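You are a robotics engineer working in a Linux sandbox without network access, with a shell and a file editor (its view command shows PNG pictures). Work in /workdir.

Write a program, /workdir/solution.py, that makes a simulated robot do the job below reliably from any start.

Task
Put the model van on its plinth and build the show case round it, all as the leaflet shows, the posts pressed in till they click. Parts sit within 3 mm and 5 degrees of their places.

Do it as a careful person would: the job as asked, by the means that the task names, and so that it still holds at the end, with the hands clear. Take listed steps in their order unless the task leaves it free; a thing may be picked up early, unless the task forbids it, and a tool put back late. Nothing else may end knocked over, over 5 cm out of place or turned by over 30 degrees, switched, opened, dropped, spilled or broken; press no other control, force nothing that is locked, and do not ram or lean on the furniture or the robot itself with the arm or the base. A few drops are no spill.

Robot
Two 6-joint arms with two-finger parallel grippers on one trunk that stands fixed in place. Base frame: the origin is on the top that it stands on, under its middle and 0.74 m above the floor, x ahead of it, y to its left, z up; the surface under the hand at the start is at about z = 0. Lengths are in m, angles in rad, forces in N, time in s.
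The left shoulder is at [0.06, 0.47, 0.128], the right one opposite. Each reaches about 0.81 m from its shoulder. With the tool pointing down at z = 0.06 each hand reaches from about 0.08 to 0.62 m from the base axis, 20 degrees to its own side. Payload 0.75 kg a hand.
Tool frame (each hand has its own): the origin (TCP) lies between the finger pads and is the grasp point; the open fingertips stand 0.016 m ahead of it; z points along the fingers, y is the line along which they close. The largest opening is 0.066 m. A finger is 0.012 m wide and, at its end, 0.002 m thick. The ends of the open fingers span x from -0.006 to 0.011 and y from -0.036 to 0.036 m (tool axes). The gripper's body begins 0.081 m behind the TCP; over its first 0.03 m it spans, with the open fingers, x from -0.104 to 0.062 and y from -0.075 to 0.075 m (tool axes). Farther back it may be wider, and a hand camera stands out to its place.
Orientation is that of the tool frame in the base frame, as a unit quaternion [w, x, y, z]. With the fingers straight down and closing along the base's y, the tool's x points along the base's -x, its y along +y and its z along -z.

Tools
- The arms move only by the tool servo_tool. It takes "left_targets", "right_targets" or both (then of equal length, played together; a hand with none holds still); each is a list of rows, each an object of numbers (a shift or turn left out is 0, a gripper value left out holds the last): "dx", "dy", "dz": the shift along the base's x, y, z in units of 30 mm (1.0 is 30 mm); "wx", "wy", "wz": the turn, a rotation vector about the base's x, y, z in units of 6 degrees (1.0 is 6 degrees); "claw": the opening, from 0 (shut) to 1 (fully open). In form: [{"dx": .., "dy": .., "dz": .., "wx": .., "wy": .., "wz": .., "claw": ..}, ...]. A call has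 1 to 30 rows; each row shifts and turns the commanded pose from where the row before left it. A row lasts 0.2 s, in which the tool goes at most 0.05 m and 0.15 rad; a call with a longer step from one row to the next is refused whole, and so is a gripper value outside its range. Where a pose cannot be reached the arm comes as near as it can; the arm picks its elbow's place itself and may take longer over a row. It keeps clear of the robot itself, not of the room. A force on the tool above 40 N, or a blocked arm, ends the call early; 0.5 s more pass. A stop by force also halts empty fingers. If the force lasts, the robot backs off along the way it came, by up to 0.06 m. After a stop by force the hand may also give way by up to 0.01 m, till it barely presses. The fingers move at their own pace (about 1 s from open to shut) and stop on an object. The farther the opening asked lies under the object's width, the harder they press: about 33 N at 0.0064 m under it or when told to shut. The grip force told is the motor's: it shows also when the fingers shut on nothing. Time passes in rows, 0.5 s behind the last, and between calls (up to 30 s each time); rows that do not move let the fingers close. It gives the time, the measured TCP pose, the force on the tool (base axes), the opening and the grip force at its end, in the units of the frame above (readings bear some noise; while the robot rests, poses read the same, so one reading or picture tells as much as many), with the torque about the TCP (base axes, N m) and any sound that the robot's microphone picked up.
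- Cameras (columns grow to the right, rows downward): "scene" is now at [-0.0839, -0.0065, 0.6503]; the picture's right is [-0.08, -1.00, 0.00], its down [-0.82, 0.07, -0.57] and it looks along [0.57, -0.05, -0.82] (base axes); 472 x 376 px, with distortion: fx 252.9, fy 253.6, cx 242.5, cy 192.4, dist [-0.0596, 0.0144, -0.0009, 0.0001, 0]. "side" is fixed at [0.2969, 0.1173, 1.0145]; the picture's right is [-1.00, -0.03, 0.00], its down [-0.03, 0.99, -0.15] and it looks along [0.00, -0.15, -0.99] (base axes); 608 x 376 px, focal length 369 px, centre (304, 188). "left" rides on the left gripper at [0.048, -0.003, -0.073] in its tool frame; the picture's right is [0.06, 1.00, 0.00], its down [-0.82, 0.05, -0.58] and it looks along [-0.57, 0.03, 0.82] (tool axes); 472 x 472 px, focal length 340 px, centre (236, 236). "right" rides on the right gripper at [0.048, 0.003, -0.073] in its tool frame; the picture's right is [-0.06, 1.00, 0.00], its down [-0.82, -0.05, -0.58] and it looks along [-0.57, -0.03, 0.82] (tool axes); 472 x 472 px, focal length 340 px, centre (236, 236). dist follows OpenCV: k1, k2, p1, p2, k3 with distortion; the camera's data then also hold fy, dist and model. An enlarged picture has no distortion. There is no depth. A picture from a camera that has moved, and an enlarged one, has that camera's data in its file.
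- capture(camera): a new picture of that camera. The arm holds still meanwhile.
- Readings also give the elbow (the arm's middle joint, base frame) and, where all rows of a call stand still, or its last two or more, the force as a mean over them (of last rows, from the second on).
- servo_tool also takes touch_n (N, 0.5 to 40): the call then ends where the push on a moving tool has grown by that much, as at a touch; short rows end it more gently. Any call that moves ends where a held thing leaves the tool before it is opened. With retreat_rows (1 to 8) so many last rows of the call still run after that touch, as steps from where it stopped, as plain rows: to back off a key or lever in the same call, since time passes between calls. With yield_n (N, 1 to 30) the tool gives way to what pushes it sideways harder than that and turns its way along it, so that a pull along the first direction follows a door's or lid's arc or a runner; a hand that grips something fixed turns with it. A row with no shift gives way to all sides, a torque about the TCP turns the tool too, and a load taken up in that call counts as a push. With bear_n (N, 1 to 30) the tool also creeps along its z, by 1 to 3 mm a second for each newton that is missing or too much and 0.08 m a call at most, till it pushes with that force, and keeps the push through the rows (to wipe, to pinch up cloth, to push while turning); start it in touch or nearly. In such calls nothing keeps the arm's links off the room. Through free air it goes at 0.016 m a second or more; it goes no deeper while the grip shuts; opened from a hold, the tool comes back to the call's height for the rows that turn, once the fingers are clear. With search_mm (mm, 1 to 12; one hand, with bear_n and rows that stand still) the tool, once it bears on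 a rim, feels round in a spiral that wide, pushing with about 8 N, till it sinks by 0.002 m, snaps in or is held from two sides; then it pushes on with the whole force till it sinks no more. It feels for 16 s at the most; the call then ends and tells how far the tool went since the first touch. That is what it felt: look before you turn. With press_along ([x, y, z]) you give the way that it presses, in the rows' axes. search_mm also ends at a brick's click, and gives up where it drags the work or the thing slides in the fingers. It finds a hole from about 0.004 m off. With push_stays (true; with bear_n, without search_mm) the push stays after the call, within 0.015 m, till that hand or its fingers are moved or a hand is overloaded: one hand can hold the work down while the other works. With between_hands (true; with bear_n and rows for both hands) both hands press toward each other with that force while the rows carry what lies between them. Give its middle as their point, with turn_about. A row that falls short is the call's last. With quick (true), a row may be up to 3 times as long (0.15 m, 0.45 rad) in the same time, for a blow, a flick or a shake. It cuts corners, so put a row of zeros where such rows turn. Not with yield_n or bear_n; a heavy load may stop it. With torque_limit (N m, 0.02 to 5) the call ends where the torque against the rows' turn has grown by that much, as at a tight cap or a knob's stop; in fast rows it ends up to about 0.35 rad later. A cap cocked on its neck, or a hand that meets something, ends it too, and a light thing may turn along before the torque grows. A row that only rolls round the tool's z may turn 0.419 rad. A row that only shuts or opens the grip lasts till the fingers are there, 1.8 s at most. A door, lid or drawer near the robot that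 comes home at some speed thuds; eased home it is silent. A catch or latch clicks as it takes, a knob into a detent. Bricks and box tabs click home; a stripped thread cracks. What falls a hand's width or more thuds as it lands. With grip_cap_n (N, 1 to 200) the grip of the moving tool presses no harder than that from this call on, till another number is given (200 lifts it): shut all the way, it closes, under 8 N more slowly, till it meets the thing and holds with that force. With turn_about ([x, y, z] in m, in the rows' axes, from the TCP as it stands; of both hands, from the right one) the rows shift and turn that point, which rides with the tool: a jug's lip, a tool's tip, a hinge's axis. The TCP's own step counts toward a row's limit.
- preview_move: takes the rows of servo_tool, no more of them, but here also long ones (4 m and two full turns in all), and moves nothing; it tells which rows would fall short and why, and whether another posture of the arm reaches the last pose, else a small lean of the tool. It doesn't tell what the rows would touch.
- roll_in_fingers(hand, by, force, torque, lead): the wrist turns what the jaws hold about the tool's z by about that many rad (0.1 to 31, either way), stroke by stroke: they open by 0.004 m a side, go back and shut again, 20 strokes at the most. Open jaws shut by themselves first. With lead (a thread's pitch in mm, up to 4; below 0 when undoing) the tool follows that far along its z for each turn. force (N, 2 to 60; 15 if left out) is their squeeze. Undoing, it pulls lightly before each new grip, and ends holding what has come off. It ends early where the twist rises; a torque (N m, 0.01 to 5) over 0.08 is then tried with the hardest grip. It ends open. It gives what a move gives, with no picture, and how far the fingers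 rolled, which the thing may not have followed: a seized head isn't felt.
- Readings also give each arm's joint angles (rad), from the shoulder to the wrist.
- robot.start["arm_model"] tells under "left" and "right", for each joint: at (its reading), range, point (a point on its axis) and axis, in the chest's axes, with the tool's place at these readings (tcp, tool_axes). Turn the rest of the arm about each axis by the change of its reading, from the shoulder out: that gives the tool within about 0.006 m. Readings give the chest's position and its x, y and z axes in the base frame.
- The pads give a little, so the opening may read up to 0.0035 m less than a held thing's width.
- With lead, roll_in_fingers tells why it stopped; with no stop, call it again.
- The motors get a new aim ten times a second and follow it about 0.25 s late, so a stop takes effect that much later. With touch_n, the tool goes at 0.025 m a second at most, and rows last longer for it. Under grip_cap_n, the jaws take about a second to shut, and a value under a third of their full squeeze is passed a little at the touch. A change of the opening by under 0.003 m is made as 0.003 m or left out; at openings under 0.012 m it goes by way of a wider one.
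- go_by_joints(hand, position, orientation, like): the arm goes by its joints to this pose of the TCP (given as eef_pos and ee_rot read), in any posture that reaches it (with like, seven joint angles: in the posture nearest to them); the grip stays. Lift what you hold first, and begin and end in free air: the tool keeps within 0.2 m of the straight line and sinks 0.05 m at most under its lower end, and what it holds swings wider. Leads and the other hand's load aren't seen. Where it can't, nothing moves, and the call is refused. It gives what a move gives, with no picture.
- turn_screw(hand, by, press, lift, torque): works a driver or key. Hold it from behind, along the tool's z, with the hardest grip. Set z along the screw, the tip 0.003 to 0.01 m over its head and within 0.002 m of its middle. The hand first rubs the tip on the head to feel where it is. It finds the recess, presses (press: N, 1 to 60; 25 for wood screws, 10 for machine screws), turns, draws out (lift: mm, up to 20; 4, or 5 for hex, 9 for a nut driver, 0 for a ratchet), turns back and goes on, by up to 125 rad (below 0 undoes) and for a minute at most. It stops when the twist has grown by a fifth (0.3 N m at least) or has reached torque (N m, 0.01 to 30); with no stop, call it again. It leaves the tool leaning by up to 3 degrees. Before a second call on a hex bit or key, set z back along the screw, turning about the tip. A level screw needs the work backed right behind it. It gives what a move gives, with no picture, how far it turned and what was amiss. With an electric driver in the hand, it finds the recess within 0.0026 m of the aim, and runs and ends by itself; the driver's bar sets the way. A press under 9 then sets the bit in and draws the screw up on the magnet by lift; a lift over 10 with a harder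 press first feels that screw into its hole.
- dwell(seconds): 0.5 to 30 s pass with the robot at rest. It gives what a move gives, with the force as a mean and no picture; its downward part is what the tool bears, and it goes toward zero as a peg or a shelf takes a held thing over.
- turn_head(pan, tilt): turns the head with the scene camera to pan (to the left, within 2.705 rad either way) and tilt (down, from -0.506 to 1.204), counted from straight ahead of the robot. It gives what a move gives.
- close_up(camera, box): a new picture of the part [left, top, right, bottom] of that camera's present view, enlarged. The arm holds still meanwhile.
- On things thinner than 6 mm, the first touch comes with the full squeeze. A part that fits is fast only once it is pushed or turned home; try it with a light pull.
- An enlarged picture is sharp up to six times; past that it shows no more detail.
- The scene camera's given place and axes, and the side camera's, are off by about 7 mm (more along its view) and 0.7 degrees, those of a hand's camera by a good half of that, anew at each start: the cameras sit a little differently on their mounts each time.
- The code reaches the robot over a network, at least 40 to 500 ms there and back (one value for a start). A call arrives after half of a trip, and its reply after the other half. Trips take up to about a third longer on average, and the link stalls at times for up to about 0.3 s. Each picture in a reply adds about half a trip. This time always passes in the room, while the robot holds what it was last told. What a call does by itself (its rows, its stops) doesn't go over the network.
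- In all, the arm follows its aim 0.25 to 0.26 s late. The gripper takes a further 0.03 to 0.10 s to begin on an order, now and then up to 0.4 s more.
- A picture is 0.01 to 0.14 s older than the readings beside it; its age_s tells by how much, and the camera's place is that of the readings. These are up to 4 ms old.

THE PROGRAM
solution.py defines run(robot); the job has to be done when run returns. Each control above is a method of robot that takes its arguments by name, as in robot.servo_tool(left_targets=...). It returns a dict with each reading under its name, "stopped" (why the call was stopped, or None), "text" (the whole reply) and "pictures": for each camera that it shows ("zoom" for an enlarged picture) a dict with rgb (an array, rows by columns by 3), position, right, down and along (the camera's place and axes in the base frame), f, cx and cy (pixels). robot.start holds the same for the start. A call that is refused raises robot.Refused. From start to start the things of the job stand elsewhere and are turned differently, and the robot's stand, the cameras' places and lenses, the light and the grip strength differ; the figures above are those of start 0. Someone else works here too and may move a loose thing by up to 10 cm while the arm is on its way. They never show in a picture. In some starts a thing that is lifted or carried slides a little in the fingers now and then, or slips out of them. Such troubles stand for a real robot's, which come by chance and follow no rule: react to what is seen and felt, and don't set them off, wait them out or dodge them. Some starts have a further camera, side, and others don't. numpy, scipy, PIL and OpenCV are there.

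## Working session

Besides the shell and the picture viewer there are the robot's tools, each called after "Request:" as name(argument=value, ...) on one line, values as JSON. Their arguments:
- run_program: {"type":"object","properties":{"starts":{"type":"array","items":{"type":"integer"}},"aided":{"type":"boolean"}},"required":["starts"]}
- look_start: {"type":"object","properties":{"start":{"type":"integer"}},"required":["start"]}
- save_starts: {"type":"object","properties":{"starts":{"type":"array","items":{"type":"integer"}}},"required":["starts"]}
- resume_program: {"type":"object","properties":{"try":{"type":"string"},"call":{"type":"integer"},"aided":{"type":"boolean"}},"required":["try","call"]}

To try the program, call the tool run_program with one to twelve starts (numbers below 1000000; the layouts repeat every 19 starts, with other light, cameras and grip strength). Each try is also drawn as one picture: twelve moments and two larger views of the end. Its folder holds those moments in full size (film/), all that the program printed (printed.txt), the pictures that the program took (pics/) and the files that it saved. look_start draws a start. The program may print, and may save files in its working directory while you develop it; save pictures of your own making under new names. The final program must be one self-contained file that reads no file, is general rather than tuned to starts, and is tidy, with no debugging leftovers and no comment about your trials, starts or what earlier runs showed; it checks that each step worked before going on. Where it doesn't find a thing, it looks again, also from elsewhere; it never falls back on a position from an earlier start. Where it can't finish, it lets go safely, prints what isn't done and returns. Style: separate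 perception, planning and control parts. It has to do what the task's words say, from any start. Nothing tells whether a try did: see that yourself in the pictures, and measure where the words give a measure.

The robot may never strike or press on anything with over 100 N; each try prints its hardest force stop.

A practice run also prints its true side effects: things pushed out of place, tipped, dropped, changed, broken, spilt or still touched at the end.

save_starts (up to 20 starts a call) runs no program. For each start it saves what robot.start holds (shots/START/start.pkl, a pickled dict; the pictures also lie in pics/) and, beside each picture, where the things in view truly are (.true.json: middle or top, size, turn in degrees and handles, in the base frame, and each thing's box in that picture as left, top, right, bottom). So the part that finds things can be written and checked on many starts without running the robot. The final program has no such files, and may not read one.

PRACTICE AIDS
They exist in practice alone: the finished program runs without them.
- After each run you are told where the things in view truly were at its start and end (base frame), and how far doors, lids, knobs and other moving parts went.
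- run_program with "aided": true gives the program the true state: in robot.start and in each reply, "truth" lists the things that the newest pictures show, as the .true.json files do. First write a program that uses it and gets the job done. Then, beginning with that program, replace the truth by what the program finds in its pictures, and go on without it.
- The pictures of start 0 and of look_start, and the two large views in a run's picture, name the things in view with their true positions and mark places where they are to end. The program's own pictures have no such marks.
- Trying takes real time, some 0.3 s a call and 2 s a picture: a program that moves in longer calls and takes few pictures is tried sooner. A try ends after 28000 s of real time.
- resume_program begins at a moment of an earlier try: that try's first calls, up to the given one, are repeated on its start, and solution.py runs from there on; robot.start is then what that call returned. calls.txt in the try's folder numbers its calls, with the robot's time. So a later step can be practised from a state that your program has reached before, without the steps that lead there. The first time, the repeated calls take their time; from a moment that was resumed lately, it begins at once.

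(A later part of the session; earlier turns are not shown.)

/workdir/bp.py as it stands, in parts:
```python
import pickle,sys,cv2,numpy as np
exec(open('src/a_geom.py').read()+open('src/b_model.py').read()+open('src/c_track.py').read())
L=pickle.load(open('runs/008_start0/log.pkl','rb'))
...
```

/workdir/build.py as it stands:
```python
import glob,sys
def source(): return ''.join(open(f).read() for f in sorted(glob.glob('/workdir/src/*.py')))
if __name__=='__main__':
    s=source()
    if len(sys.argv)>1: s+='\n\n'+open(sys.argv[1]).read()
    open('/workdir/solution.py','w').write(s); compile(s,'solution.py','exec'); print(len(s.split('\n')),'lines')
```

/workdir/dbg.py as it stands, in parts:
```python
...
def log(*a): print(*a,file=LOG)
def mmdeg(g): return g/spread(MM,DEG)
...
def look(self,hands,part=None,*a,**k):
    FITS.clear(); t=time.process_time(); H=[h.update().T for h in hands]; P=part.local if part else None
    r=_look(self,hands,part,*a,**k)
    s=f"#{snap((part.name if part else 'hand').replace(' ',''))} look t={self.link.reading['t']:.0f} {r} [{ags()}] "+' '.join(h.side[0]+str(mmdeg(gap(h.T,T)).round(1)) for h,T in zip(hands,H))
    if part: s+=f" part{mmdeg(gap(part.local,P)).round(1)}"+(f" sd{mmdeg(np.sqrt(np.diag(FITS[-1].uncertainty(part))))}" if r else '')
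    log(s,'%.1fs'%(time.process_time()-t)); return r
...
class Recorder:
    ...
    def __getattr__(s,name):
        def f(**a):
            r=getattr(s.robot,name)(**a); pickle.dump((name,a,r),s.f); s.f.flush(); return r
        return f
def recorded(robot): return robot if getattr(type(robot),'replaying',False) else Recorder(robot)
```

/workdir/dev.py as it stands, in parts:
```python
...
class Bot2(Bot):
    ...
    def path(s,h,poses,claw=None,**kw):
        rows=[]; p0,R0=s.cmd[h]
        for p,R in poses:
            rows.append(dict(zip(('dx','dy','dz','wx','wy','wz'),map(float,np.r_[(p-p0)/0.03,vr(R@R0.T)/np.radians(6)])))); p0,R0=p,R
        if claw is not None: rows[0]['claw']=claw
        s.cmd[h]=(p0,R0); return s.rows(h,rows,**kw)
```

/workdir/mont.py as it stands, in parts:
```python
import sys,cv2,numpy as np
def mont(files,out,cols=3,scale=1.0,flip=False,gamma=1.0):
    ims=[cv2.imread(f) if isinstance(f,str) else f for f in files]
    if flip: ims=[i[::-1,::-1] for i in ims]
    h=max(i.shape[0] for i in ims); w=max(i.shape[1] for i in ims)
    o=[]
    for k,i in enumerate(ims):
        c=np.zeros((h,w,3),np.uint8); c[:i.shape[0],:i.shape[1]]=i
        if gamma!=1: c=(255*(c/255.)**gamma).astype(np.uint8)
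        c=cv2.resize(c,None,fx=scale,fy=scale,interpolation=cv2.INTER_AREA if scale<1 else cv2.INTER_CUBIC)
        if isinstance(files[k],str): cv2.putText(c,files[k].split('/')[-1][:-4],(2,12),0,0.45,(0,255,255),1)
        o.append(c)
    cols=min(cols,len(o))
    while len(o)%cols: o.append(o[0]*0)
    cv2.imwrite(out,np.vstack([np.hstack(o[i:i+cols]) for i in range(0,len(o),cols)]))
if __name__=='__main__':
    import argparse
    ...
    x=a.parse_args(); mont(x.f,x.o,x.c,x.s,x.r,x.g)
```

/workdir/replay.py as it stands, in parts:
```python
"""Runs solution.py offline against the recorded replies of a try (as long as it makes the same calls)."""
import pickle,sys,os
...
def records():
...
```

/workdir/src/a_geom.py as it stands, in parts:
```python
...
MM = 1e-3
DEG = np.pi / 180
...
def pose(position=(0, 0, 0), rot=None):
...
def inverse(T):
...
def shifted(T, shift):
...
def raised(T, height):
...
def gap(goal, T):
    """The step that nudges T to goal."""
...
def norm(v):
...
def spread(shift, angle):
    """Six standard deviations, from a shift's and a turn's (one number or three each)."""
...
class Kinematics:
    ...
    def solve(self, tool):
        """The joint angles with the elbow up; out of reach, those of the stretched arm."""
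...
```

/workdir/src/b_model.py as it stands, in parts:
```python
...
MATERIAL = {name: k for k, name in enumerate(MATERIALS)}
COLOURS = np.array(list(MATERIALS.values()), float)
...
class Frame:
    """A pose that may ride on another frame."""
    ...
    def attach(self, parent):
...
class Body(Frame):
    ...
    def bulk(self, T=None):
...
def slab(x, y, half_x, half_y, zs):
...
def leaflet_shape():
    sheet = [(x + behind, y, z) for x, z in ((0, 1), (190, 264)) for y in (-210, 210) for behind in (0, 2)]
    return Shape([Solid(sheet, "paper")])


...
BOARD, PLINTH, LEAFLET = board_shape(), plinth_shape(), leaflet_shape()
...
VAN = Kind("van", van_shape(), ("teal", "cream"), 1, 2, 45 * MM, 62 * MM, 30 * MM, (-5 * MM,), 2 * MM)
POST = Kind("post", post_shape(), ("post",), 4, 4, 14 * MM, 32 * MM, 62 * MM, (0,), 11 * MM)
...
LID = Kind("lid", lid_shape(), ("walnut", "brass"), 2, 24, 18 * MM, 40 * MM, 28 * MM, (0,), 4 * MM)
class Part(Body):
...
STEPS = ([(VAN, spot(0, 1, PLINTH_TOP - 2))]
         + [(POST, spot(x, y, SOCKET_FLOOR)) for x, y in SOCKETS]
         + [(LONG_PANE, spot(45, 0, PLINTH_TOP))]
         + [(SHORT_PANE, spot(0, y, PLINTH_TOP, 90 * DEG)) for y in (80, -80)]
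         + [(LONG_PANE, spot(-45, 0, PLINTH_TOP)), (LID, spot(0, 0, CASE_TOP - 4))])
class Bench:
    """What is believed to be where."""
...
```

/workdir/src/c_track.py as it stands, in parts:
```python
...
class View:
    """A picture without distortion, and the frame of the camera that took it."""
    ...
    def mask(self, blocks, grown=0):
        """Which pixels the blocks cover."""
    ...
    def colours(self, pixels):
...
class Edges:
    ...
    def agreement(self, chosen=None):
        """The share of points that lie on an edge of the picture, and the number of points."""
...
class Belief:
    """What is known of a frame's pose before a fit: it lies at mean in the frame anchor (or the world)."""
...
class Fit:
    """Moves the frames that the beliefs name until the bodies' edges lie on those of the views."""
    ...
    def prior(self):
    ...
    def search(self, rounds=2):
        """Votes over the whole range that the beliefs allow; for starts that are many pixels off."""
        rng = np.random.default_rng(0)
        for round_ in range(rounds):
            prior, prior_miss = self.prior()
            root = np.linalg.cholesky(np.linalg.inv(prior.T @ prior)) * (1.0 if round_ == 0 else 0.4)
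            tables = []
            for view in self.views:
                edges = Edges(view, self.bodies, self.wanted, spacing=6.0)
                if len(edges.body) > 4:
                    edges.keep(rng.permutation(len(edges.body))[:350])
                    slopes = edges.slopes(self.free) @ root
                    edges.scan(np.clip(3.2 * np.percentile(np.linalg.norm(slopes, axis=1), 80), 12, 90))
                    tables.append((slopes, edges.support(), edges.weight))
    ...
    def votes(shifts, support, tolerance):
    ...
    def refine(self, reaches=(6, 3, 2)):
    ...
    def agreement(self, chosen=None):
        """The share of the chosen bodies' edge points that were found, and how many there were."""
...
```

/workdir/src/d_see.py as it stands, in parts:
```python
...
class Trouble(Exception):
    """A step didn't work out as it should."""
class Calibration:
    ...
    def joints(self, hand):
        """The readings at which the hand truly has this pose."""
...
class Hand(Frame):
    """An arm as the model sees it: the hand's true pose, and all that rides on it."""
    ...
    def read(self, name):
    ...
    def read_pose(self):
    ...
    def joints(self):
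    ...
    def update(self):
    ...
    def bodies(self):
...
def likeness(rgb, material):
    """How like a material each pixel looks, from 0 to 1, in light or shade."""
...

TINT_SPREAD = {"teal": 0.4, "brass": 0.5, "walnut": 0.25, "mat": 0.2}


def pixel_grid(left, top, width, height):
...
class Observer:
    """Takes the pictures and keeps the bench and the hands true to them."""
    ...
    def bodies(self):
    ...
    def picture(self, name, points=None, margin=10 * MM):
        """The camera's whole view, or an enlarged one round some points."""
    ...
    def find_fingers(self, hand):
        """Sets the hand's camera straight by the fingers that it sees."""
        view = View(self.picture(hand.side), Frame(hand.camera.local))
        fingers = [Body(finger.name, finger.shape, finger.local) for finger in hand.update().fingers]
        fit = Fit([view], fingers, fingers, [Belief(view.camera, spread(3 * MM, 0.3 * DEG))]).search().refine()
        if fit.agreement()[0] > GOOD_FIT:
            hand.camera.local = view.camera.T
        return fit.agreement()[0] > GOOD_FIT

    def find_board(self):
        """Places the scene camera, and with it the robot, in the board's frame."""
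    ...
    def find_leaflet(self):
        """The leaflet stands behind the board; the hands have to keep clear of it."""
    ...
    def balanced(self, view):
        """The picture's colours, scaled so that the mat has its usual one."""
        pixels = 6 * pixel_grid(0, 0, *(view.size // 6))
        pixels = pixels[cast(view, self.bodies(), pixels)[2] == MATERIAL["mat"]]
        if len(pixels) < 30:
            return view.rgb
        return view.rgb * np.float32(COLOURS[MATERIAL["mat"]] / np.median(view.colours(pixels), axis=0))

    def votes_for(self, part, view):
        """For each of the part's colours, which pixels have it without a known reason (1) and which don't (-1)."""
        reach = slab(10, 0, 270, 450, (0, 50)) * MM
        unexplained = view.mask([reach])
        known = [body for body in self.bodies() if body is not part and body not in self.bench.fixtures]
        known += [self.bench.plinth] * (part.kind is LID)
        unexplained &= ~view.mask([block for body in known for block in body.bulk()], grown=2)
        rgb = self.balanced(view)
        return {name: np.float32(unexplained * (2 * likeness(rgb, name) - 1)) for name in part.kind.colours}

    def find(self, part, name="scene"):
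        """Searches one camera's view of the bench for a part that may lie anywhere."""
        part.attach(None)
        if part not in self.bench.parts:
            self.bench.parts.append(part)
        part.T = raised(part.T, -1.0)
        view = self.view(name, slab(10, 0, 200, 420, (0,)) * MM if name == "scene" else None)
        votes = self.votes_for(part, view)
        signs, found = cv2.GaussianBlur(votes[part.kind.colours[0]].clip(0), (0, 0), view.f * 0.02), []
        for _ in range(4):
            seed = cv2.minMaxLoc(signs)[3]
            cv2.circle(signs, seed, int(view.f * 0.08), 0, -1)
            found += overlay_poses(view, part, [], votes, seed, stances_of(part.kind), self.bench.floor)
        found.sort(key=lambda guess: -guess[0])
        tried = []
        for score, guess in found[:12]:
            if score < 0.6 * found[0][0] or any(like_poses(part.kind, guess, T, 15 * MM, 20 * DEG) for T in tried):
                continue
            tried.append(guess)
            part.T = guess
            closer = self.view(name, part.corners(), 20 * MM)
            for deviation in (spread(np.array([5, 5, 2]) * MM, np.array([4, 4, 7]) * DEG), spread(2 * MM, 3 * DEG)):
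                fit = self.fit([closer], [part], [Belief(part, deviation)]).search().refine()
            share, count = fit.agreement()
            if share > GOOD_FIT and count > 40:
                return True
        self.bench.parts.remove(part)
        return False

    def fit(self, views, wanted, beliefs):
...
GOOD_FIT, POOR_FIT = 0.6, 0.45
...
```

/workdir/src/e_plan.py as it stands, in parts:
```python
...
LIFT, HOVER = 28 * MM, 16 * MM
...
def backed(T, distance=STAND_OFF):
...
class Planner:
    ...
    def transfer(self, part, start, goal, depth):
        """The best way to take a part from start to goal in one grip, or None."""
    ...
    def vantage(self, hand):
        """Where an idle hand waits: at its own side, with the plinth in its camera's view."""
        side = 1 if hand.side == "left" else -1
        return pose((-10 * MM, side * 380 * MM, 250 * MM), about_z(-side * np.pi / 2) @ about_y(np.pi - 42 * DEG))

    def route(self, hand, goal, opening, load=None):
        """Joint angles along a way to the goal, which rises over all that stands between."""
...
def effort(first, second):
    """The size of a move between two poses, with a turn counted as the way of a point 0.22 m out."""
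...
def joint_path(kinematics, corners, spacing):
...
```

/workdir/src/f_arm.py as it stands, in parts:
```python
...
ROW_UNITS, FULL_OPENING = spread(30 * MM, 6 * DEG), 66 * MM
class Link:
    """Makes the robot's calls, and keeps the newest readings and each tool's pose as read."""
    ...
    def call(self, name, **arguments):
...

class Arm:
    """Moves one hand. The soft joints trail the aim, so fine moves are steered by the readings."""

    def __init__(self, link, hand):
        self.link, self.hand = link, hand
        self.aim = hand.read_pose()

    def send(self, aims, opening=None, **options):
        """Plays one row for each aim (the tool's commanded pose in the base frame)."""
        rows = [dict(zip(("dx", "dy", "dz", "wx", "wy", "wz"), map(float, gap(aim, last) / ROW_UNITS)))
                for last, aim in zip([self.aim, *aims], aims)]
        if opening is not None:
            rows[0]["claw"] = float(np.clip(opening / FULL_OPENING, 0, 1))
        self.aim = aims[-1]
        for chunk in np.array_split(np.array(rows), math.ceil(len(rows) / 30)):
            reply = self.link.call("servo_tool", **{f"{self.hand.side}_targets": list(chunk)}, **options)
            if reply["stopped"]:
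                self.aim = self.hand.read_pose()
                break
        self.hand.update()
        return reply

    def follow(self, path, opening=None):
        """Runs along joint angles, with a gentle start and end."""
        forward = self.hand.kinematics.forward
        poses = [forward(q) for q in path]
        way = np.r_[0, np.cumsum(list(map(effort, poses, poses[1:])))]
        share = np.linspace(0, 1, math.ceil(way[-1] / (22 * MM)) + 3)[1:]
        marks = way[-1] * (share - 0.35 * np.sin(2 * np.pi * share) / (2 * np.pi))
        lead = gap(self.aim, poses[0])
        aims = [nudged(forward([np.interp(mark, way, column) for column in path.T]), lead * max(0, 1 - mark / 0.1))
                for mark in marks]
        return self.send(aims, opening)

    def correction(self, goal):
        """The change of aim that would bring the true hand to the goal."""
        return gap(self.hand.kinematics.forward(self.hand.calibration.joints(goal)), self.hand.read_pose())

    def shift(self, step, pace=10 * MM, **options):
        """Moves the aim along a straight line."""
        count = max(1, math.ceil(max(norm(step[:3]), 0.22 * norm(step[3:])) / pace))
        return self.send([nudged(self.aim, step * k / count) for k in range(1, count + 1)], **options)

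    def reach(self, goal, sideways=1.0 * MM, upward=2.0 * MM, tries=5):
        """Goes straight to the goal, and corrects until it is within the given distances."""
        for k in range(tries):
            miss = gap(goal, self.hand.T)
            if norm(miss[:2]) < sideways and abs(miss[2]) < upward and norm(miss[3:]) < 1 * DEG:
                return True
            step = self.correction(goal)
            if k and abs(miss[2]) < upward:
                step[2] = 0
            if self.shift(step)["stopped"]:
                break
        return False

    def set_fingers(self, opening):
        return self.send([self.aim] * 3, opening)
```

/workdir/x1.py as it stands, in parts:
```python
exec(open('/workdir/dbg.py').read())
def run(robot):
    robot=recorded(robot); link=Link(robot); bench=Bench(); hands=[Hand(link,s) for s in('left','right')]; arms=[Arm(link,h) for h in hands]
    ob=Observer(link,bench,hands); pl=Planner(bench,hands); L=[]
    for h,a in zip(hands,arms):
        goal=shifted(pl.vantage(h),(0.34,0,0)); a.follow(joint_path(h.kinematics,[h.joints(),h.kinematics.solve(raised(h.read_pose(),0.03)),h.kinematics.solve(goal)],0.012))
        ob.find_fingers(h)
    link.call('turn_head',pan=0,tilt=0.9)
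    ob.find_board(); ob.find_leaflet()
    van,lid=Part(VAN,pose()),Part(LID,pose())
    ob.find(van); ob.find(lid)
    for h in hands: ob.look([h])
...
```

View /workdir/pics/m.png

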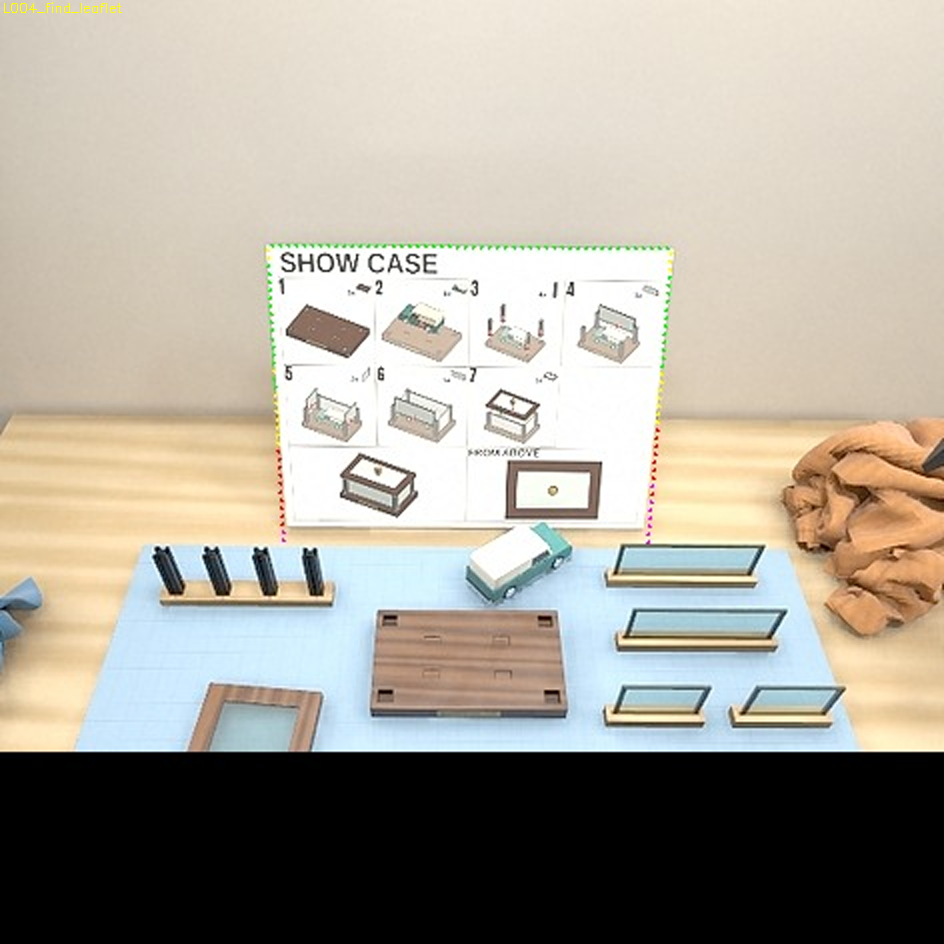

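```bash
cd /workdir && sed -i 's/((0, 1), (190, 264))/((0, 1), (152, 264))/' src/b_model.py && python build.py x1.py && python replay.py runs/012_start0 && grep leaflet rp/o.txt && python - <<'E'
import pickle
f=open('/workdir/runs/012_start0/rec.pkl','rb'); s=pickle.load(f); n,a,r=pickle.load(f); print(r['text']); print([k for k in r]); print(s['text'][:300])
E
```

```text
1367 lines
#4 find_leaflet  None 0.74/165 [199.04  -0.14  -0.6   -0.02  -1.13  -0.  ] 0.1s
t: 5.3
left_eef_pos: [0.3304, 0.3814, 0.2528]
left_ee_rot: [0.241, 0.658, 0.66, -0.271]
left_wrist_force: [10.1, 3.0, 3.8]
left_torque: [0.12, 0.24, -0.19]
left_opening: 0.066
left_grip_force: 0.0
left_joint angles: [-0.164, -0.25, 0.0, 1.93, 0.721, 1.637, -1.751]
left_elbow: [0.044, 0.4669, 0.433]
right_eef_pos: [0.3227, -0.1441, 0.2775]
right_ee_rot: [-0.004, -0.002, 1.0, -0.005]
right_wrist_force: [-2.2, -1.8, -0.9]
right_torque: [-0.07, -0.09, -0.02]
right_opening: 0.066
right_grip_force: 0.0
right_joint angles: [0.892, 0.243, 0.0, 1.084, 0.002, 1.827, 0.887]
right_elbow: [0.142, -0.3689, 0.405]
left joints allow a turn about the tool's z of: [1.222, -4.712]
chest position: [0.0001, 0.0001, 0.1279]
chest axes: [[1.0, 0.0, 0.0], [0.0, 1.0, 0.0], [0.0, 0.0, 1.0]]
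head pan, tilt: [-0.086, 0.967]
['stopped', 'text', 't', 'left_eef_pos', 'left_ee_rot', 'left_wrist_force', 'left_torque', 'left_opening', 'left_grip_force', 'left_joint angles', 'left_elbow', 'right_eef_pos', 'right_ee_rot', 'right_wrist_force', 'right_torque', 'right_opening', 'right_grip_force', 'right_joint angles', 'right_elbow', "left joints allow a turn about the tool's z of", 'chest position', 'chest axes', 'head pan, tilt', 'pictures']
t: 0.0
left_eef_pos: [0.3398, 0.0931, 0.2233]
left_ee_rot: [-0.005, 0.003, 1.0, 0.007]
left_wrist_force: [0.5, -0.9, -0.1]
left_torque: [0.03, 0.05, 0.0]
left_opening: 0.066
left_grip_force: 0.0
left_joint angles: [0.932, 0.417, 0.0, 1.004, 0.0, 1.738, 0.927]
left_elbow: [0.165, 0.329, 0.378]
right_
```

```bash
cd /workdir && python - <<'E'
p='src/f_arm.py'; s=open(p).read()
s=s[:s.index('class Arm:')]+'''class Arm:
    """Moves one hand. The soft joints trail their command, so fine moves are steered by the readings."""

    def __init__(self, link, hand):
        self.link, self.hand = link, hand

    def send(self, steps, opening=None, **options):
        """Plays one row for each step of the command (a shift and a turn, in the base's axes)."""
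        rows = [dict(zip(("dx", "dy", "dz", "wx", "wy", "wz"), map(float, step / ROW_UNITS))) for step in steps]
        if opening is not None:
            rows[0]["claw"] = float(np.clip(opening / FULL_OPENING, 0, 1))
        for chunk in np.array_split(np.array(rows), math.ceil(len(rows) / 30)):
            reply = self.link.call("servo_tool", **{f"{self.hand.side}_targets": list(chunk)}, **options)
            if reply["stopped"]:
                break
        self.hand.update()
        return reply

    def follow(self, path, opening=None):
        """Runs along joint angles, with a gentle start and end."""
        forward = self.hand.kinematics.forward
        poses = [forward(q) for q in path]
        way = np.r_[0, np.cumsum(list(map(effort, poses, poses[1:])))]
        share = np.linspace(0, 1, math.ceil(way[-1] / (22 * MM)) + 3)
        marks = way[-1] * (share - 0.35 * np.sin(2 * np.pi * share) / (2 * np.pi))
        poses = [forward([np.interp(mark, way, column) for column in path.T]) for mark in marks]
        return self.send(list(map(gap, poses[1:], poses)), opening)

    def correction(self, goal):
        """The step of the command that would bring the true hand to the goal."""
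        return gap(self.hand.kinematics.forward(self.hand.calibration.joints(goal)), self.hand.read_pose())

    def shift(self, step, pace=10 * MM, **options):
        """Moves the command along a straight line."""
        count = max(1, math.ceil(max(norm(step[:3]), 0.22 * norm(step[3:])) / pace))
        return self.send([step / count] * count, **options)

    def reach(self, goal, sideways=1.0 * MM, upward=2.0 * MM, tries=5):
        """Goes straight to the goal, and corrects until it is within the given distances."""
        for k in range(tries):
            miss = gap(goal, self.hand.T)
            if norm(miss[:2]) < sideways and abs(miss[2]) < upward and norm(miss[3:]) < 1 * DEG:
                return True
            step = self.correction(goal)
            if k and abs(miss[2]) < upward:
                step[2] = 0
            if self.shift(step)["stopped"]:
                break
        return False

    def sink(self, goal, height, steer=True, stride=2 * MM, patience=12 * MM):
        """Lowers the hand to a height over the goal, keeping it plumb over it. Tells whether it got there."""
        stalled = 0.0
        while (above := self.hand.T[2, 3] - goal[2, 3]) > height:
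            if stalled > patience:
                return False
            down = min(max(stride, (above - height) / 3), 8 * MM)
            step = self.correction(raised(goal, above - down)) - self.correction(raised(self.hand.T, -down))
            self.shift(0.8 * steer * step + self.correction(raised(self.hand.T, -down)))
            stalled = max(0.0, stalled + down - (above - (self.hand.T[2, 3] - goal[2, 3])))
        return True

    def set_fingers(self, opening):
        return self.send([np.zeros(6)] * 2, opening)
'''
open(p,'w').write(s)
open('src/g_job.py','w').write('''

class Builder:
    """Carries out the leaflet's steps, and checks each."""

    def __init__(self, robot):
        self.link, self.bench = Link(robot), Bench()
        self.hands = [Hand(self.link, side) for side in ("left", "right")]
        self.arms = {hand: Arm(self.link, hand) for hand in self.hands}
        self.eyes, self.planner = Observer(self.link, self.bench, self.hands), Planner(self.bench, self.hands)

    def other(self, hand):
        return self.hands[1 - self.hands.index(hand)]

    def survey(self):
        """Takes the hands out of the way and finds everything."""
        for hand, arm in self.arms.items():
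            aside = shifted(self.planner.vantage(hand), (0.34, 0, 0))
            corners = [hand.kinematics.solve(T) for T in (hand.read_pose(), raised(hand.read_pose(), 30 * MM), aside)]
            arm.follow(joint_path(hand.kinematics, corners, 12 * MM))
            self.eyes.find_fingers(hand)
        self.link.call("turn_head", pan=0, tilt=0.9)
        if not self.eyes.find_board():
            raise Trouble("the board wasn't found")
        self.eyes.find_leaflet()
        for kind in (VAN, LID):
            self.eyes.find(Part(kind, pose()))
        for hand in self.hands:
            self.eyes.look([hand])

    def travel(self, hand, goal, opening=None, load=None):
        width = hand.read("opening") if opening is None else opening
        self.arms[hand].follow(self.planner.route(hand.update(), goal, width, load), opening)

    def park(self, hand):
        if effort(hand.update().T, self.planner.vantage(hand)) > 40 * MM:
            self.travel(hand, self.planner.vantage(hand), FULL_OPENING)

    def pick(self, transfer):
        hand, part, grip = transfer.hand, transfer.part, transfer.grip
        arm, kind = self.arms[hand], part.kind
        self.park(self.other(hand))
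        self.travel(hand, raised(backed(part.T @ grip), 20 * MM), kind.opening)
        for back in (32 * MM, 0, 0):
            if not self.eyes.look([hand], part):
                raise Trouble(f"the {part.name} isn't where it was")
            arm.reach(backed(part.T @ grip, back))
        arm.set_fingers(0)
        if abs(hand.read("opening") - kind.width) > 4 * MM:
            raise Trouble(f"the {part.name} wasn't gripped")
        self.eyes.look([hand], part)
        part.attach(hand)
        arm.reach(raised(hand.T, LIFT), sideways=3 * MM, upward=6 * MM)

    def put(self, transfer):
        hand, part, goal = transfer.hand, transfer.part, transfer.goal
        arm, kind = self.arms[hand], part.kind
        self.travel(hand, raised(goal, kind.depth + HOVER + 10 * MM) @ inverse(part.local), load=part)
        for height in (10 * MM, 4 * MM):
            if not self.eyes.look([hand, self.other(hand)], part, scene=True, slack=1.5):
                raise Trouble(f"the {part.name} isn't in the hand")
            arm.sink(goal @ inverse(part.local), kind.depth + height, patience=25 * MM)
        self.eyes.look([hand, self.other(hand)], part, scene=True)
        arm.sink(goal @ inverse(part.local), max(kind.depth - 4 * MM, 0))
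        self.eyes.look([hand, self.other(hand)], part, scene=True)

    def release(self, transfer):
        hand, part = transfer.hand, transfer.part
        arm = self.arms[hand]
        part.attach(None)
        arm.set_fingers(part.kind.opening)
        arm.reach(backed(hand.T), sideways=5 * MM, upward=8 * MM)
        self.eyes.look([hand, self.other(hand)], part, scene=True, slack=2)
''')
s=open('dbg.py').read()
s+='''
LINK=[None]; NCALL=[0]; TRACE=[True]
_send=Arm.send
def send(self,steps,opening=None,**o):
    before=self.hand.update().T; r=_send(self,steps,opening,**o); tot=np.sum(steps,0); h=self.hand
    if TRACE[0]: log(f"  c{NCALL[0]} {h.side[0]} n{len(steps)} cmd{mmdeg(tot).round(1)} did{mmdeg(gap(h.T,before)).round(1)} F{np.array(h.read('wrist_force')).round(0)} op{h.read('opening')*1e3:.1f}",o or '',(f"off{mmdeg(gap(WATCH[0].T,WATCH[1])).round(1)}" if WATCH else ''))
    return r
Arm.send=send
WATCH=[]
def save(b,tag):
    st=dict(n=NCALL[0],scene=b.eyes.cameras['scene'].T,mounts=b.link.mounts,wide={k:(v.f,v.centre,v.size) for k,v in b.eyes.wide.items()},hands=[(h.camera.local,{k:v for k,v in vars(h.calibration).items() if k!='kinematics'}) for h in b.hands],
        leaflet=[f.T for f in b.bench.fixtures[2:]],parts=[(p.kind.name,p.local,p.installed,p.parent and p.parent.side) for p in b.bench.parts])
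    pickle.dump(st,open(f'state_{NCALL[0]}.pkl','wb')); log('== saved',tag,'at call',NCALL[0])
def load(robot,run_dir,n):
    st=pickle.load(open(f'/workdir/runs/{run_dir}/state_{n}.pkl','rb')); NCALL[0]=n
    first=pickle.load(open(f'/workdir/shots/{int(run_dir.split("start")[1])}/start.pkl','rb')); now=robot.start
    robot.start=first; b=Builder(robot)
    b.link.call('dwell',seconds=0.5)
    b.eyes.cameras['scene'].local=st['scene']
    for h,(c,v) in zip(b.hands,st['hands']): h.camera.local=c; vars(h.calibration).update(v); h.update()
    b.bench.fixtures+=[Body('leaflet',LEAFLET,T) for T in st['leaflet']]; b.bench.parts=[]
    for name,T,inst,par in st['parts']:
        p=Part({k.name:k for k,_ in STEPS}[name],T); p.installed=inst; p.parent={h.side:h for h in b.hands}.get(par); b.bench.parts.append(p)
    return b
'''
s=s.replace("r=getattr(s.robot,name)(**a); pickle","r=getattr(s.robot,name)(**a); NCALL[0]+=1; pickle")
open('dbg.py','w').write(s)
open('x2.py','w').write('''exec(open('/workdir/dbg.py').read())
def run(robot):
    b=Builder(recorded(robot)); b.survey(); save(b,'survey')
    for kind,goal in STEPS[:2]:
        tr,final=b.planner.step([p for p in b.bench.parts if p.kind is kind and not p.installed],goal)
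        log('PLAN',kind.name,final,tr.hand.side,tr.cost); WATCH.clear()
        b.pick(tr); save(b,'picked'); WATCH[:]=[tr.part,tr.goal]; b.put(tr); save(b,'put')
        if kind is POST: 
            b.arms[tr.hand].send([np.zeros(6)]*5,bear_n=20,search_mm=3,press_along=[0,0,-1]); b.eyes.look([tr.hand,b.other(tr.hand)],tr.part,scene=True)
        b.release(tr); log('END',mmdeg(gap(tr.part.T,tr.goal))); tr.part.installed=True; save(b,'done')
''')
E
sed -i 's/about_y(np.pi - 42 \* DEG))/about_y(np.pi - 36 * DEG))/' src/e_plan.py; python build.py x2.py
```

```text
1436 lines
```

Request:
run_program(starts=[6])

```text
start 6: the program crashed; ended at 20 s after 18 calls; force stops 0; side effects: none; picture: runs/013_start6/film.png
truly, at the start (base frame, m): model van middle [0.46, -0.07, 0.032], turned -87.0 degrees; long pane middle [0.368, -0.306, 0.04], turned -90.0 degrees; short pane middle [0.28, -0.248, 0.04], turned -90.0 degrees; long pane middle [0.453, -0.306, 0.04], turned -90.0 degrees; short pane middle [0.28, -0.37, 0.04], turned -90.0 degrees; case lid middle [0.248, 0.199, 0.023], turned 140.0 degrees; corner post middle [0.428, 0.241, 0.045], turned -90.0 degrees; corner post middle [0.428, 0.191, 0.045], turned -90.0 degrees; corner post middle [0.428, 0.141, 0.045], turned -90.0 degrees; corner post middle [0.428, 0.091, 0.045], turned -90.0 degrees; model plinth middle [0.338, -0.07, 0.018], turned -90.0 degrees; case board middle [0.358, -0.07, 0.011], turned -90.0 degrees; case leaflet middle [0.626, -0.068, 0.133], turned -90.0 degrees; orange t-shirt middle [0.531, -0.552, 0.044], its own corners (two of the hem, then the upper outer ends) [[0.523, -0.458, 0.003], [0.549, -0.562, 0.002], [0.402, -0.471, 0.012], [0.59, -0.483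, 0.001]], the middle of its top edge [0.499, -0.662, 0.005], 12% lying open; polishing cloth middle [0.315, 0.457, 0.019], its own corners [[0.46, 0.417, 0.001], [0.338, 0.406, 0.001], [0.221, 0.558, 0.018], [0.314, 0.419, 0.042]], 23% lying open
truly, at the end (base frame, m): model van middle [0.46, -0.07, 0.032], turned -87.0 degrees; long pane middle [0.368, -0.306, 0.04], turned -90.0 degrees; short pane middle [0.28, -0.248, 0.04], turned -90.0 degrees; long pane middle [0.453, -0.306, 0.04], turned -90.0 degrees; short pane middle [0.28, -0.37, 0.04], turned -90.0 degrees; case lid middle [0.248, 0.199, 0.023], turned 140.0 degrees; corner post middle [0.428, 0.241, 0.045], turned -90.0 degrees; corner post middle [0.428, 0.191, 0.045], turned -90.0 degrees; corner post middle [0.428, 0.141, 0.045], turned -90.0 degrees; corner post middle [0.428, 0.091, 0.045], turned -90.0 degrees; polishing cloth middle [0.315, 0.457, 0.019], its own corners [[0.46, 0.417, 0.001], [0.338, 0.406, 0.001], [0.221, 0.558, 0.018], [0.314, 0.419, 0.042]], 23% lying open; orange t-shirt middle [0.531, -0.552, 0.044], its own corners (two of the hem, then the upper outer ends) [[0.523, -0.458, 0.003], [0.549, -0.562, 0.002], [0.402, -0.471, 0.012], [0.59, -0.483, 0.001]], the middle of its top edge [0.499, -0.662, 0.005], 12% lying open; model plinth middle [0.338, -0.07, 0.018], turned -90.0 degrees; case board middle [0.358, -0.07, 0.011], turned -90.0 degrees
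Traceback (most recent call last):
  File "solution.py", line 1430, in run
    tr,final=b.planner.step([p for p in b.bench.parts if p.kind is kind and not p.installed],goal)
             ~~~~~~~~~~~~~~^^^^^^^^^^^^^^^^^^^^^^^^^^^^^^^^^^^^^^^^^^^^^^^^^^^^^^^^^^^^^^^^^^^^^^^
  File "solution.py", line 1178, in step
    if best is None and parts[0].kind in (VAN, LID):
                        ~~~~~^^^
IndexError: list index out of range
```

```bash
cd /workdir && cat runs/013_start6/o.txt; python mont.py runs/013_start6/L00[3-6]*.jpg -c 2 -s 0.8; ls runs/013_start6/pics
```

```text
  c1 l n22 cmd[-17.8 322.8  27.4 -46.9 -21.7 -80.1] did[-16.3 324.2  31.6 -31.6 -26.4 -86.5] F[10.  0.  4.] op66.0  
#1 find_fingers  True 0.74/94 [ 41.25  -2.58 -72.76 -27.99 -26.4   83.73] 0.1s
  c3 r n22 cmd[ -12.2 -141.4    0.1   44.7  -24.8   80.8] did[ -10.9 -141.2    0.5   31.4  -27.    86.6] F[ 9. -1.  3.] op66.0  
#2 find_fingers  True 0.88/90 [ 46.62   4.03 -73.88 -26.93 -28.63  90.05] 0.0s
#3 find_board  True 0.98/257 0.98/1799 [-343.68   76.47   -3.76    0.44   -0.05   -0.11] 0.7s
#4 find_leaflet  None 0.73/166 [192.26   1.94  -0.65  -0.04  -0.9    0.08] 0.1s
#5 find van False 0.43/134 0.42/136 0.42/128 0.43/127 0.18/197 0.20/196 [165.04  20.01   8.9    3.01   1.11  45.13] 1.1s
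#6 find lid True 0.93/337 0.93/337 [-90.82 268.54   9.89   0.23   0.07  50.03] 0.6s
#7 look t=12 False [0.95/355 0.95/355] l[ 7.1 -9.7 -1.9 -2.9  0.5  0.6] 0.3s
#8 look t=12 False [0.96/415 0.96/415] r[ 9.1 -2.5 10.1  2.5 -1.7 -0.5] 0.3s
== saved survey at call 18
000_left.json
000_left.png
000_right.json
000_right.png
000_scene.json
000_scene.png
000_side.json
000_side.png
003_zoom.json
003_zoom.png
006_zoom.json
006_zoom.png
008_zoom.json
008_zoom.png
009_zoom.json
009_zoom.png
010_zoom.json
010_zoom.png
011_zoom.json
011_zoom.png
012_zoom.json
012_zoom.png
013_zoom.json
013_zoom.png
014_zoom.json
014_zoom.png
016_zoom.json
016_zoom.png
017_zoom.json
017_zoom.png
018_zoom.json
018_zoom.png
019_zoom.json
019_zoom.png
020_zoom.json
020_zoom.png
021_zoom.json
021_zoom.png
```

```bash
cd /workdir && python mont.py runs/013_start6/L001*.jpg runs/013_start6/pics/01[346]_zoom.png runs/013_start6/L005*.jpg runs/013_start6/L002*.jpg -c 3 -s 0.9
```

```text
(no output)
```

View /workdir/pics/m.png

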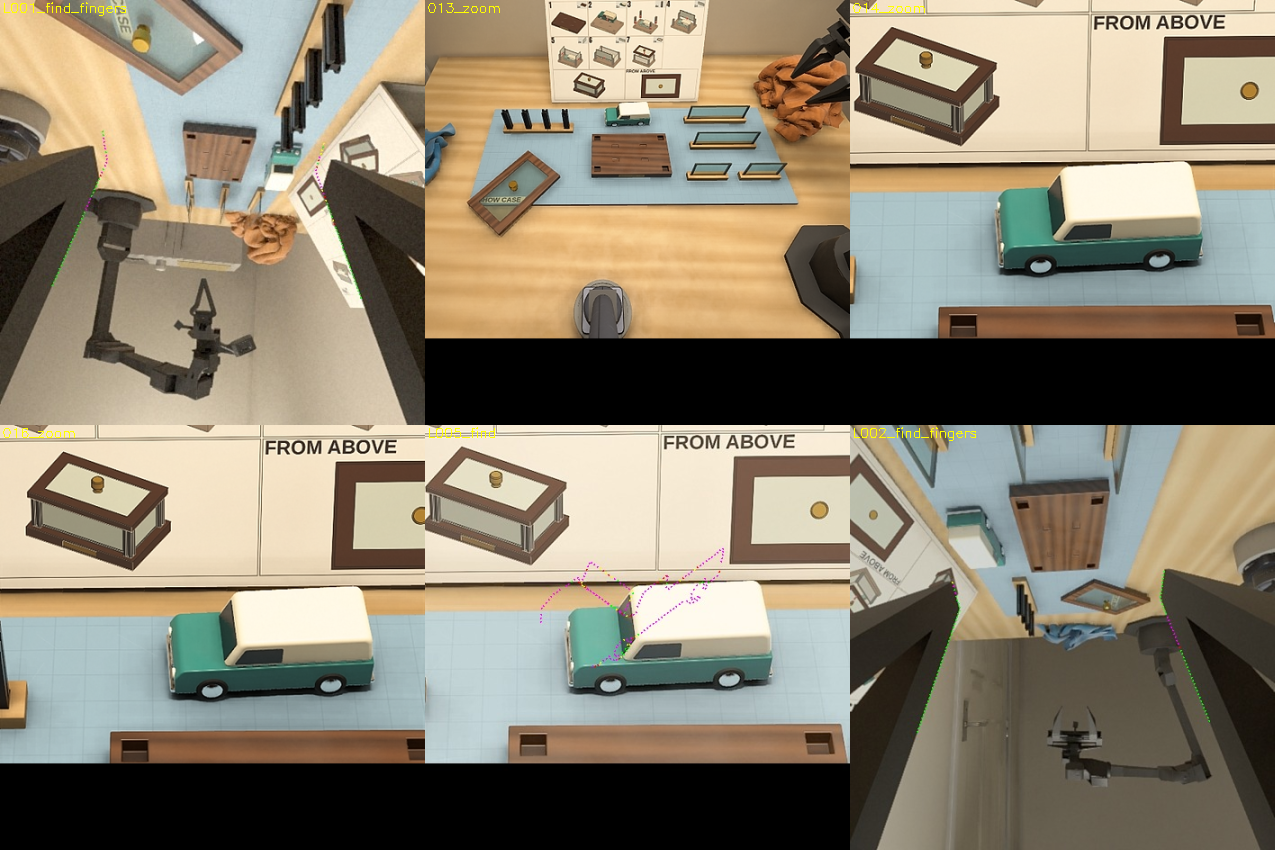

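```bash
cd /workdir && python - <<'E'
p='src/d_see.py'; s=open(p).read()
s=s.replace('''        """Sets the hand's camera straight by the fingers that it sees."""
        view = View(self.picture(hand.side), Frame(hand.camera.local))
''','''        """Sets the hand's camera straight by its fingers: they alone are dark both now and at the start."""
        view = View(self.picture(hand.side), Frame(hand.camera.local))
        view.rgb = np.maximum(view.rgb, self.wide[hand.side].rgb).clip(0, 130)
''')
s=s.replace('''        reach = slab(10, 0, 270, 450, (0, 50)) * MM
        unexplained = view.mask([reach])
        known = [body for body in self.bodies() if body is not part and body not in self.bench.fixtures]
        known += [self.bench.plinth] * (part.kind is LID)
        unexplained &= ~view.mask([block for body in known for block in body.bulk()], grown=2)
        rgb = self.balanced(view)
        return {name: np.float32(unexplained * (2 * likeness(rgb, name) - 1)) for name in part.kind.colours}
''','''        rgb, bench, votes = self.balanced(view), view.mask([slab(10, 0, 270, 450, (0, 50)) * MM]), {}
        for name in part.kind.colours:
            known = [block for body in self.bodies() for block in body.bulk()
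                     if body is not part and body.name not in ("board",) + UNLIKE.get(name, ())]
            votes[name] = np.float32((bench & ~view.mask(known, grown=2)) * (2 * likeness(rgb, name) - 1))
        return votes
''')
s=s.replace('''TINT_SPREAD = {"teal": 0.4, "brass": 0.5, "walnut": 0.25, "mat": 0.2}
''','''TINT_SPREAD = {"teal": 0.4, "brass": 0.5, "walnut": 0.25, "mat": 0.2}
UNLIKE = {"teal": ("leaflet", "plinth"), "cream": ("plinth",), "post": ("plinth",), "frame": ("plinth",)}
''')
open(p,'w').write(s)
E
python build.py x2.py; python replay.py runs/013_start6; grep '#' rp/o.txt;  python replay.py runs/012_start0; grep '#' rp/o.txt
```

```text
1437 lines
#1 find_fingers  True 0.72/95 [ 41.13  -2.59 -72.13 -27.98 -26.36  83.74] 0.1s
#2 find_fingers  True 1.00/90 [ 46.53   3.99 -73.72 -26.97 -28.63  90.09] 0.1s
#3 find_board  True 0.98/257 0.98/1799 [-343.68   76.47   -3.76    0.44   -0.05   -0.11] 0.9s
#4 find_leaflet  None 0.73/166 [192.26   1.94  -0.65  -0.04  -0.9    0.08] 0.1s
#5 find van False 0.00/0 0.00/0 0.00/0 0.00/0 0.00/0 0.00/0 [-78.86 500.17  -0.     0.     0.    84.  ] 0.6s
#6 find lid True 0.93/337 0.93/337 [-90.82 268.54   9.89   0.23   0.07  50.03] 0.7s
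#7 look t=12 False [0.95/355 0.95/355] l[ 7.1 -9.2 -1.5 -2.9  0.6  0.6] 0.5s
#8 look t=12 False [0.96/415 0.96/415] r[ 9.1 -2.7 10.1  2.5 -1.8 -0.5] 0.5s
record ends
#1 find_fingers  True 1.00/91 [ 46.97  -1.39 -72.73 -27.95 -26.66  83.41] 0.1s
#2 find_fingers  True 1.00/90 [ 47.31   3.63 -73.42 -26.8  -28.4   90.36] 0.1s
#3 find_board  True 0.97/236 0.98/1814 [-341.48   18.23    0.95   -0.52    0.07    0.19] 0.9s
#4 find_leaflet  None 0.74/165 [199.04  -0.14  -0.6   -0.02  -1.13  -0.  ] 0.1s
#5 find van True 0.78/203 0.77/203 [ 130.08  -59.54    9.26   -0.09    0.26 -142.07] 0.9s
#6 find lid True 0.91/386 0.87/385 [-120.15  206.21    7.57    0.43    0.08   85.03] 0.8s
#7 look t=13 False [0.96/351 0.96/351] l[ 0.6 -2.  -4.9  3.6  3.3 -1.8] 0.6s
#8 look t=13 False [0.97/325 0.97/324] r[ 7.2 -2.9  6.5  5.3 -3.8 -1.8] 0.5sTraceback (most recent call last):
  File "/workdir/replay.py", line 22, in <module>
    try: G['run'](Robot())
         ~~~~~~~~^^^^^^^^^
  File "/workdir/solution.py", line 1431, in run
    tr,final=b.planner.step([p for p in b.bench.parts if p.kind is kind and not p.installed],goal)
             ~~~~~~~~~~~~~~^^^^^^^^^^^^^^^^^^^^^^^^^^^^^^^^^^^^^^^^^^^^^^^^^^^^^^^^^^^^^^^^^^^^^^^
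  File "/workdir/solution.py", line 1179, in step
    if best is None and parts[0].kind in (VAN, LID):
                        ~~~~~^^^
IndexError: list index out of range
```

```bash
cd /workdir && cat > /tmp/t.py <<'E'
exec(open('/workdir/dbg.py').read())
_v=Observer.votes_for
def vf(self,part,view):
    v=_v(self,part,view); cv2.imwrite(f'V_{part.name}.png',np.hstack([self.balanced(view)[:,:,::-1]]+[np.dstack([128+127*x]*3) for x in v.values()])); return v
Observer.votes_for=vf
def run(robot): Builder(recorded(robot)).survey()
E
python build.py /tmp/t.py; python replay.py runs/013_start6; python -c "
import cv2,numpy as np
a=cv2.imread('rp/V_van.png'); b=cv2.imread('rp/L001_find_fingers.jpg'); c=cv2.imread('runs/013_start6/pics/000_left.png')
cv2.imwrite('pics/m.png',np.vstack([a[:250],np.hstack([b,c,c*0])[100:330]]))"
```

```text
1433 lines[ WARN:0@1.175] global loadsave.cpp:1063 imwrite_ Unsupported depth image for selected encoder is fallbacked to CV_8U.
```

View /workdir/pics/m.png

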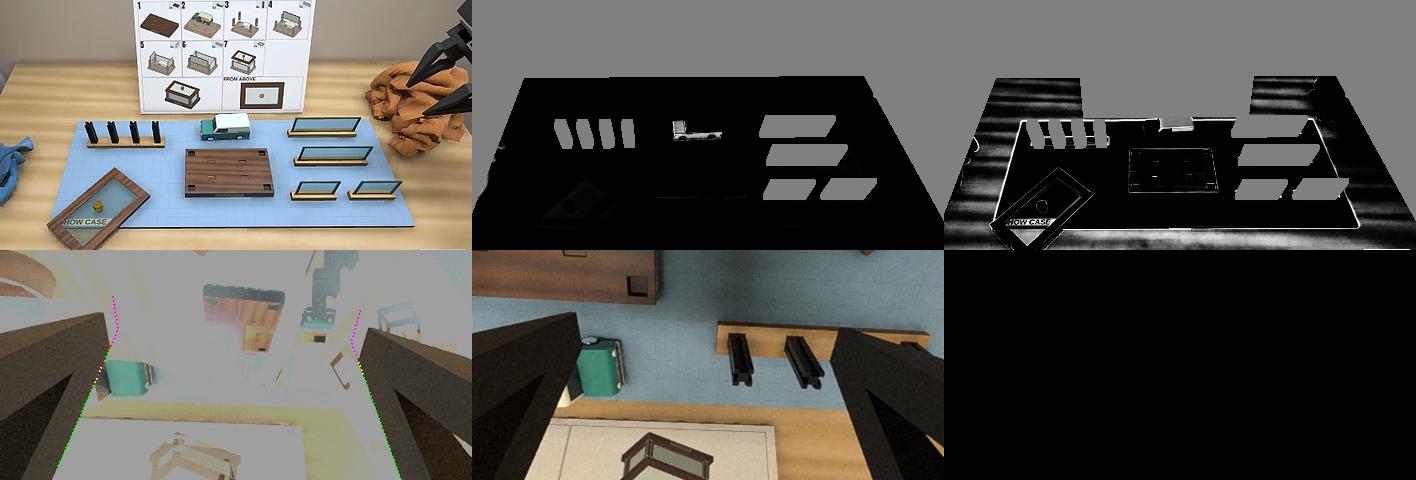

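```bash
cd /workdir && python - <<'E'
p='src/d_see.py'; s=open(p).read()
s=s.replace('''        fit = Fit([view], fingers, fingers, [Belief(view.camera, spread(3 * MM, 0.3 * DEG))]).search().refine()
        if fit.agreement()[0] > GOOD_FIT:
            hand.camera.local = view.camera.T
        return fit.agreement()[0] > GOOD_FIT
''','''        stated, best = view.camera.T, GOOD_FIT
        for offset in (0, -3, 3, -6, 6):
            view.camera.T = shifted(stated, (offset * MM, 0, 0))
            belief = Belief(view.camera, spread(3 * MM, 0.3 * DEG), mean=stated)
            share = Fit([view], fingers, fingers, [belief]).search().refine().agreement()[0]
            if share > best:
                best, hand.camera.local = share, view.camera.T
''')
s=s.replace('''        return view.rgb * np.float32(COLOURS[MATERIAL["mat"]] / np.median(view.colours(pixels), axis=0))
''','''        scaled = view.rgb * np.float32(COLOURS[MATERIAL["mat"]] / np.median(view.colours(pixels), axis=0))
        return np.where(view.rgb.min(-1, keepdims=True) > 225, np.float32(COLOURS[MATERIAL["cream"]]), scaled)
''')
s=s.replace('''            votes[name] = np.float32((bench & ~view.mask(known, grown=2)) * (2 * likeness(rgb, name) - 1))
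''','''            votes[name] = np.float32(np.where(bench & ~view.mask(known, grown=2), 1.6 * likeness(rgb, name) - 0.6, -0.1))
''')
s=s.replace("which pixels have it without a known reason (1) and which don't (-1).","how much each pixel speaks for the part being there.")
s=s.replace('''        """The picture's colours, scaled so that the mat has its usual one."""''','''        """The picture's colours, scaled so that the mat has its usual one; glare counts as cream."""''')
s=s.replace("if score < 0.6 * found[0][0] or any","if score <= 0.6 * found[0][0] or any")
s=s.replace('''        rng = np.random.default_rng(0)''','''        rng = np.random.default_rng(0)''')
open(p,'w').write(s)
p='src/c_track.py'; s=open(p).read()
s=s.replace('''            prior, prior_miss = self.prior()
            root = np''','''            prior, prior_miss = self.prior()
            root = np''')
open(p,'w').write(s)
E
python build.py /tmp/t.py; python replay.py runs/013_start6 2>/dev/null; grep '#' rp/o.txt;  python replay.py runs/012_start0 2>/dev/null; grep '#' rp/o.txt
```

```text
1437 lines
diverged: close_up left vs close_up scene
#1 find_fingers  None 0.72/95 0.72/95 0.72/95 0.72/95 0.72/95 [ 41.13  -2.59 -72.13 -27.98 -26.36  83.74] 0.3s
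#2 find_fingers  None 1.00/90 1.00/90 1.00/90 1.00/90 1.00/90 [ 46.53   3.99 -73.72 -26.97 -28.63  90.09] 0.3s
#3 find_board  True 0.98/257 0.98/1799 [-343.68   76.47   -3.76    0.44   -0.05   -0.11] 0.9s
#4 find_leaflet  None 0.73/166 [192.26   1.94  -0.65  -0.04  -0.9    0.08] 0.1s
#5 find van True 0.85/189 0.82/188 [123.7    0.73   6.5   -0.18   0.11   3.  ] 1.0s
#6 find lid False 0.00/0 0.00/0 0.14/65 0.11/57 [ 17.39 209.33   9.06   0.26  -6.55 150.54] 0.6s
#1 find_fingers  None 1.00/91 1.00/91 1.00/91 1.00/91 1.00/91 [ 46.97  -1.39 -72.73 -27.95 -26.66  83.41] 0.2s
#2 find_fingers  None 1.00/90 1.00/90 1.00/90 1.00/90 1.00/90 [ 47.31   3.63 -73.42 -26.8  -28.4   90.36] 0.2s
#3 find_board  True 0.97/236 0.98/1814 [-341.48   18.23    0.95   -0.52    0.07    0.19] 0.9s
#4 find_leaflet  None 0.74/165 [199.04  -0.14  -0.6   -0.02  -1.13  -0.  ] 0.1s
#5 find van True 0.78/203 0.77/203 [ 130.08  -59.54    9.26   -0.09    0.26 -142.07] 1.0s
#6 find lid True 0.91/386 0.87/385 [-120.15  206.21    7.57    0.43    0.08   85.03] 0.8s
#7 look t=13 False [0.96/351 0.96/351] l[ 0.6 -2.  -4.9  3.6  3.3 -1.8] 0.6s
#8 look t=13 False [0.97/325 0.97/324] r[ 7.2 -2.9  6.5  5.3 -3.8 -1.8] 0.4s
```

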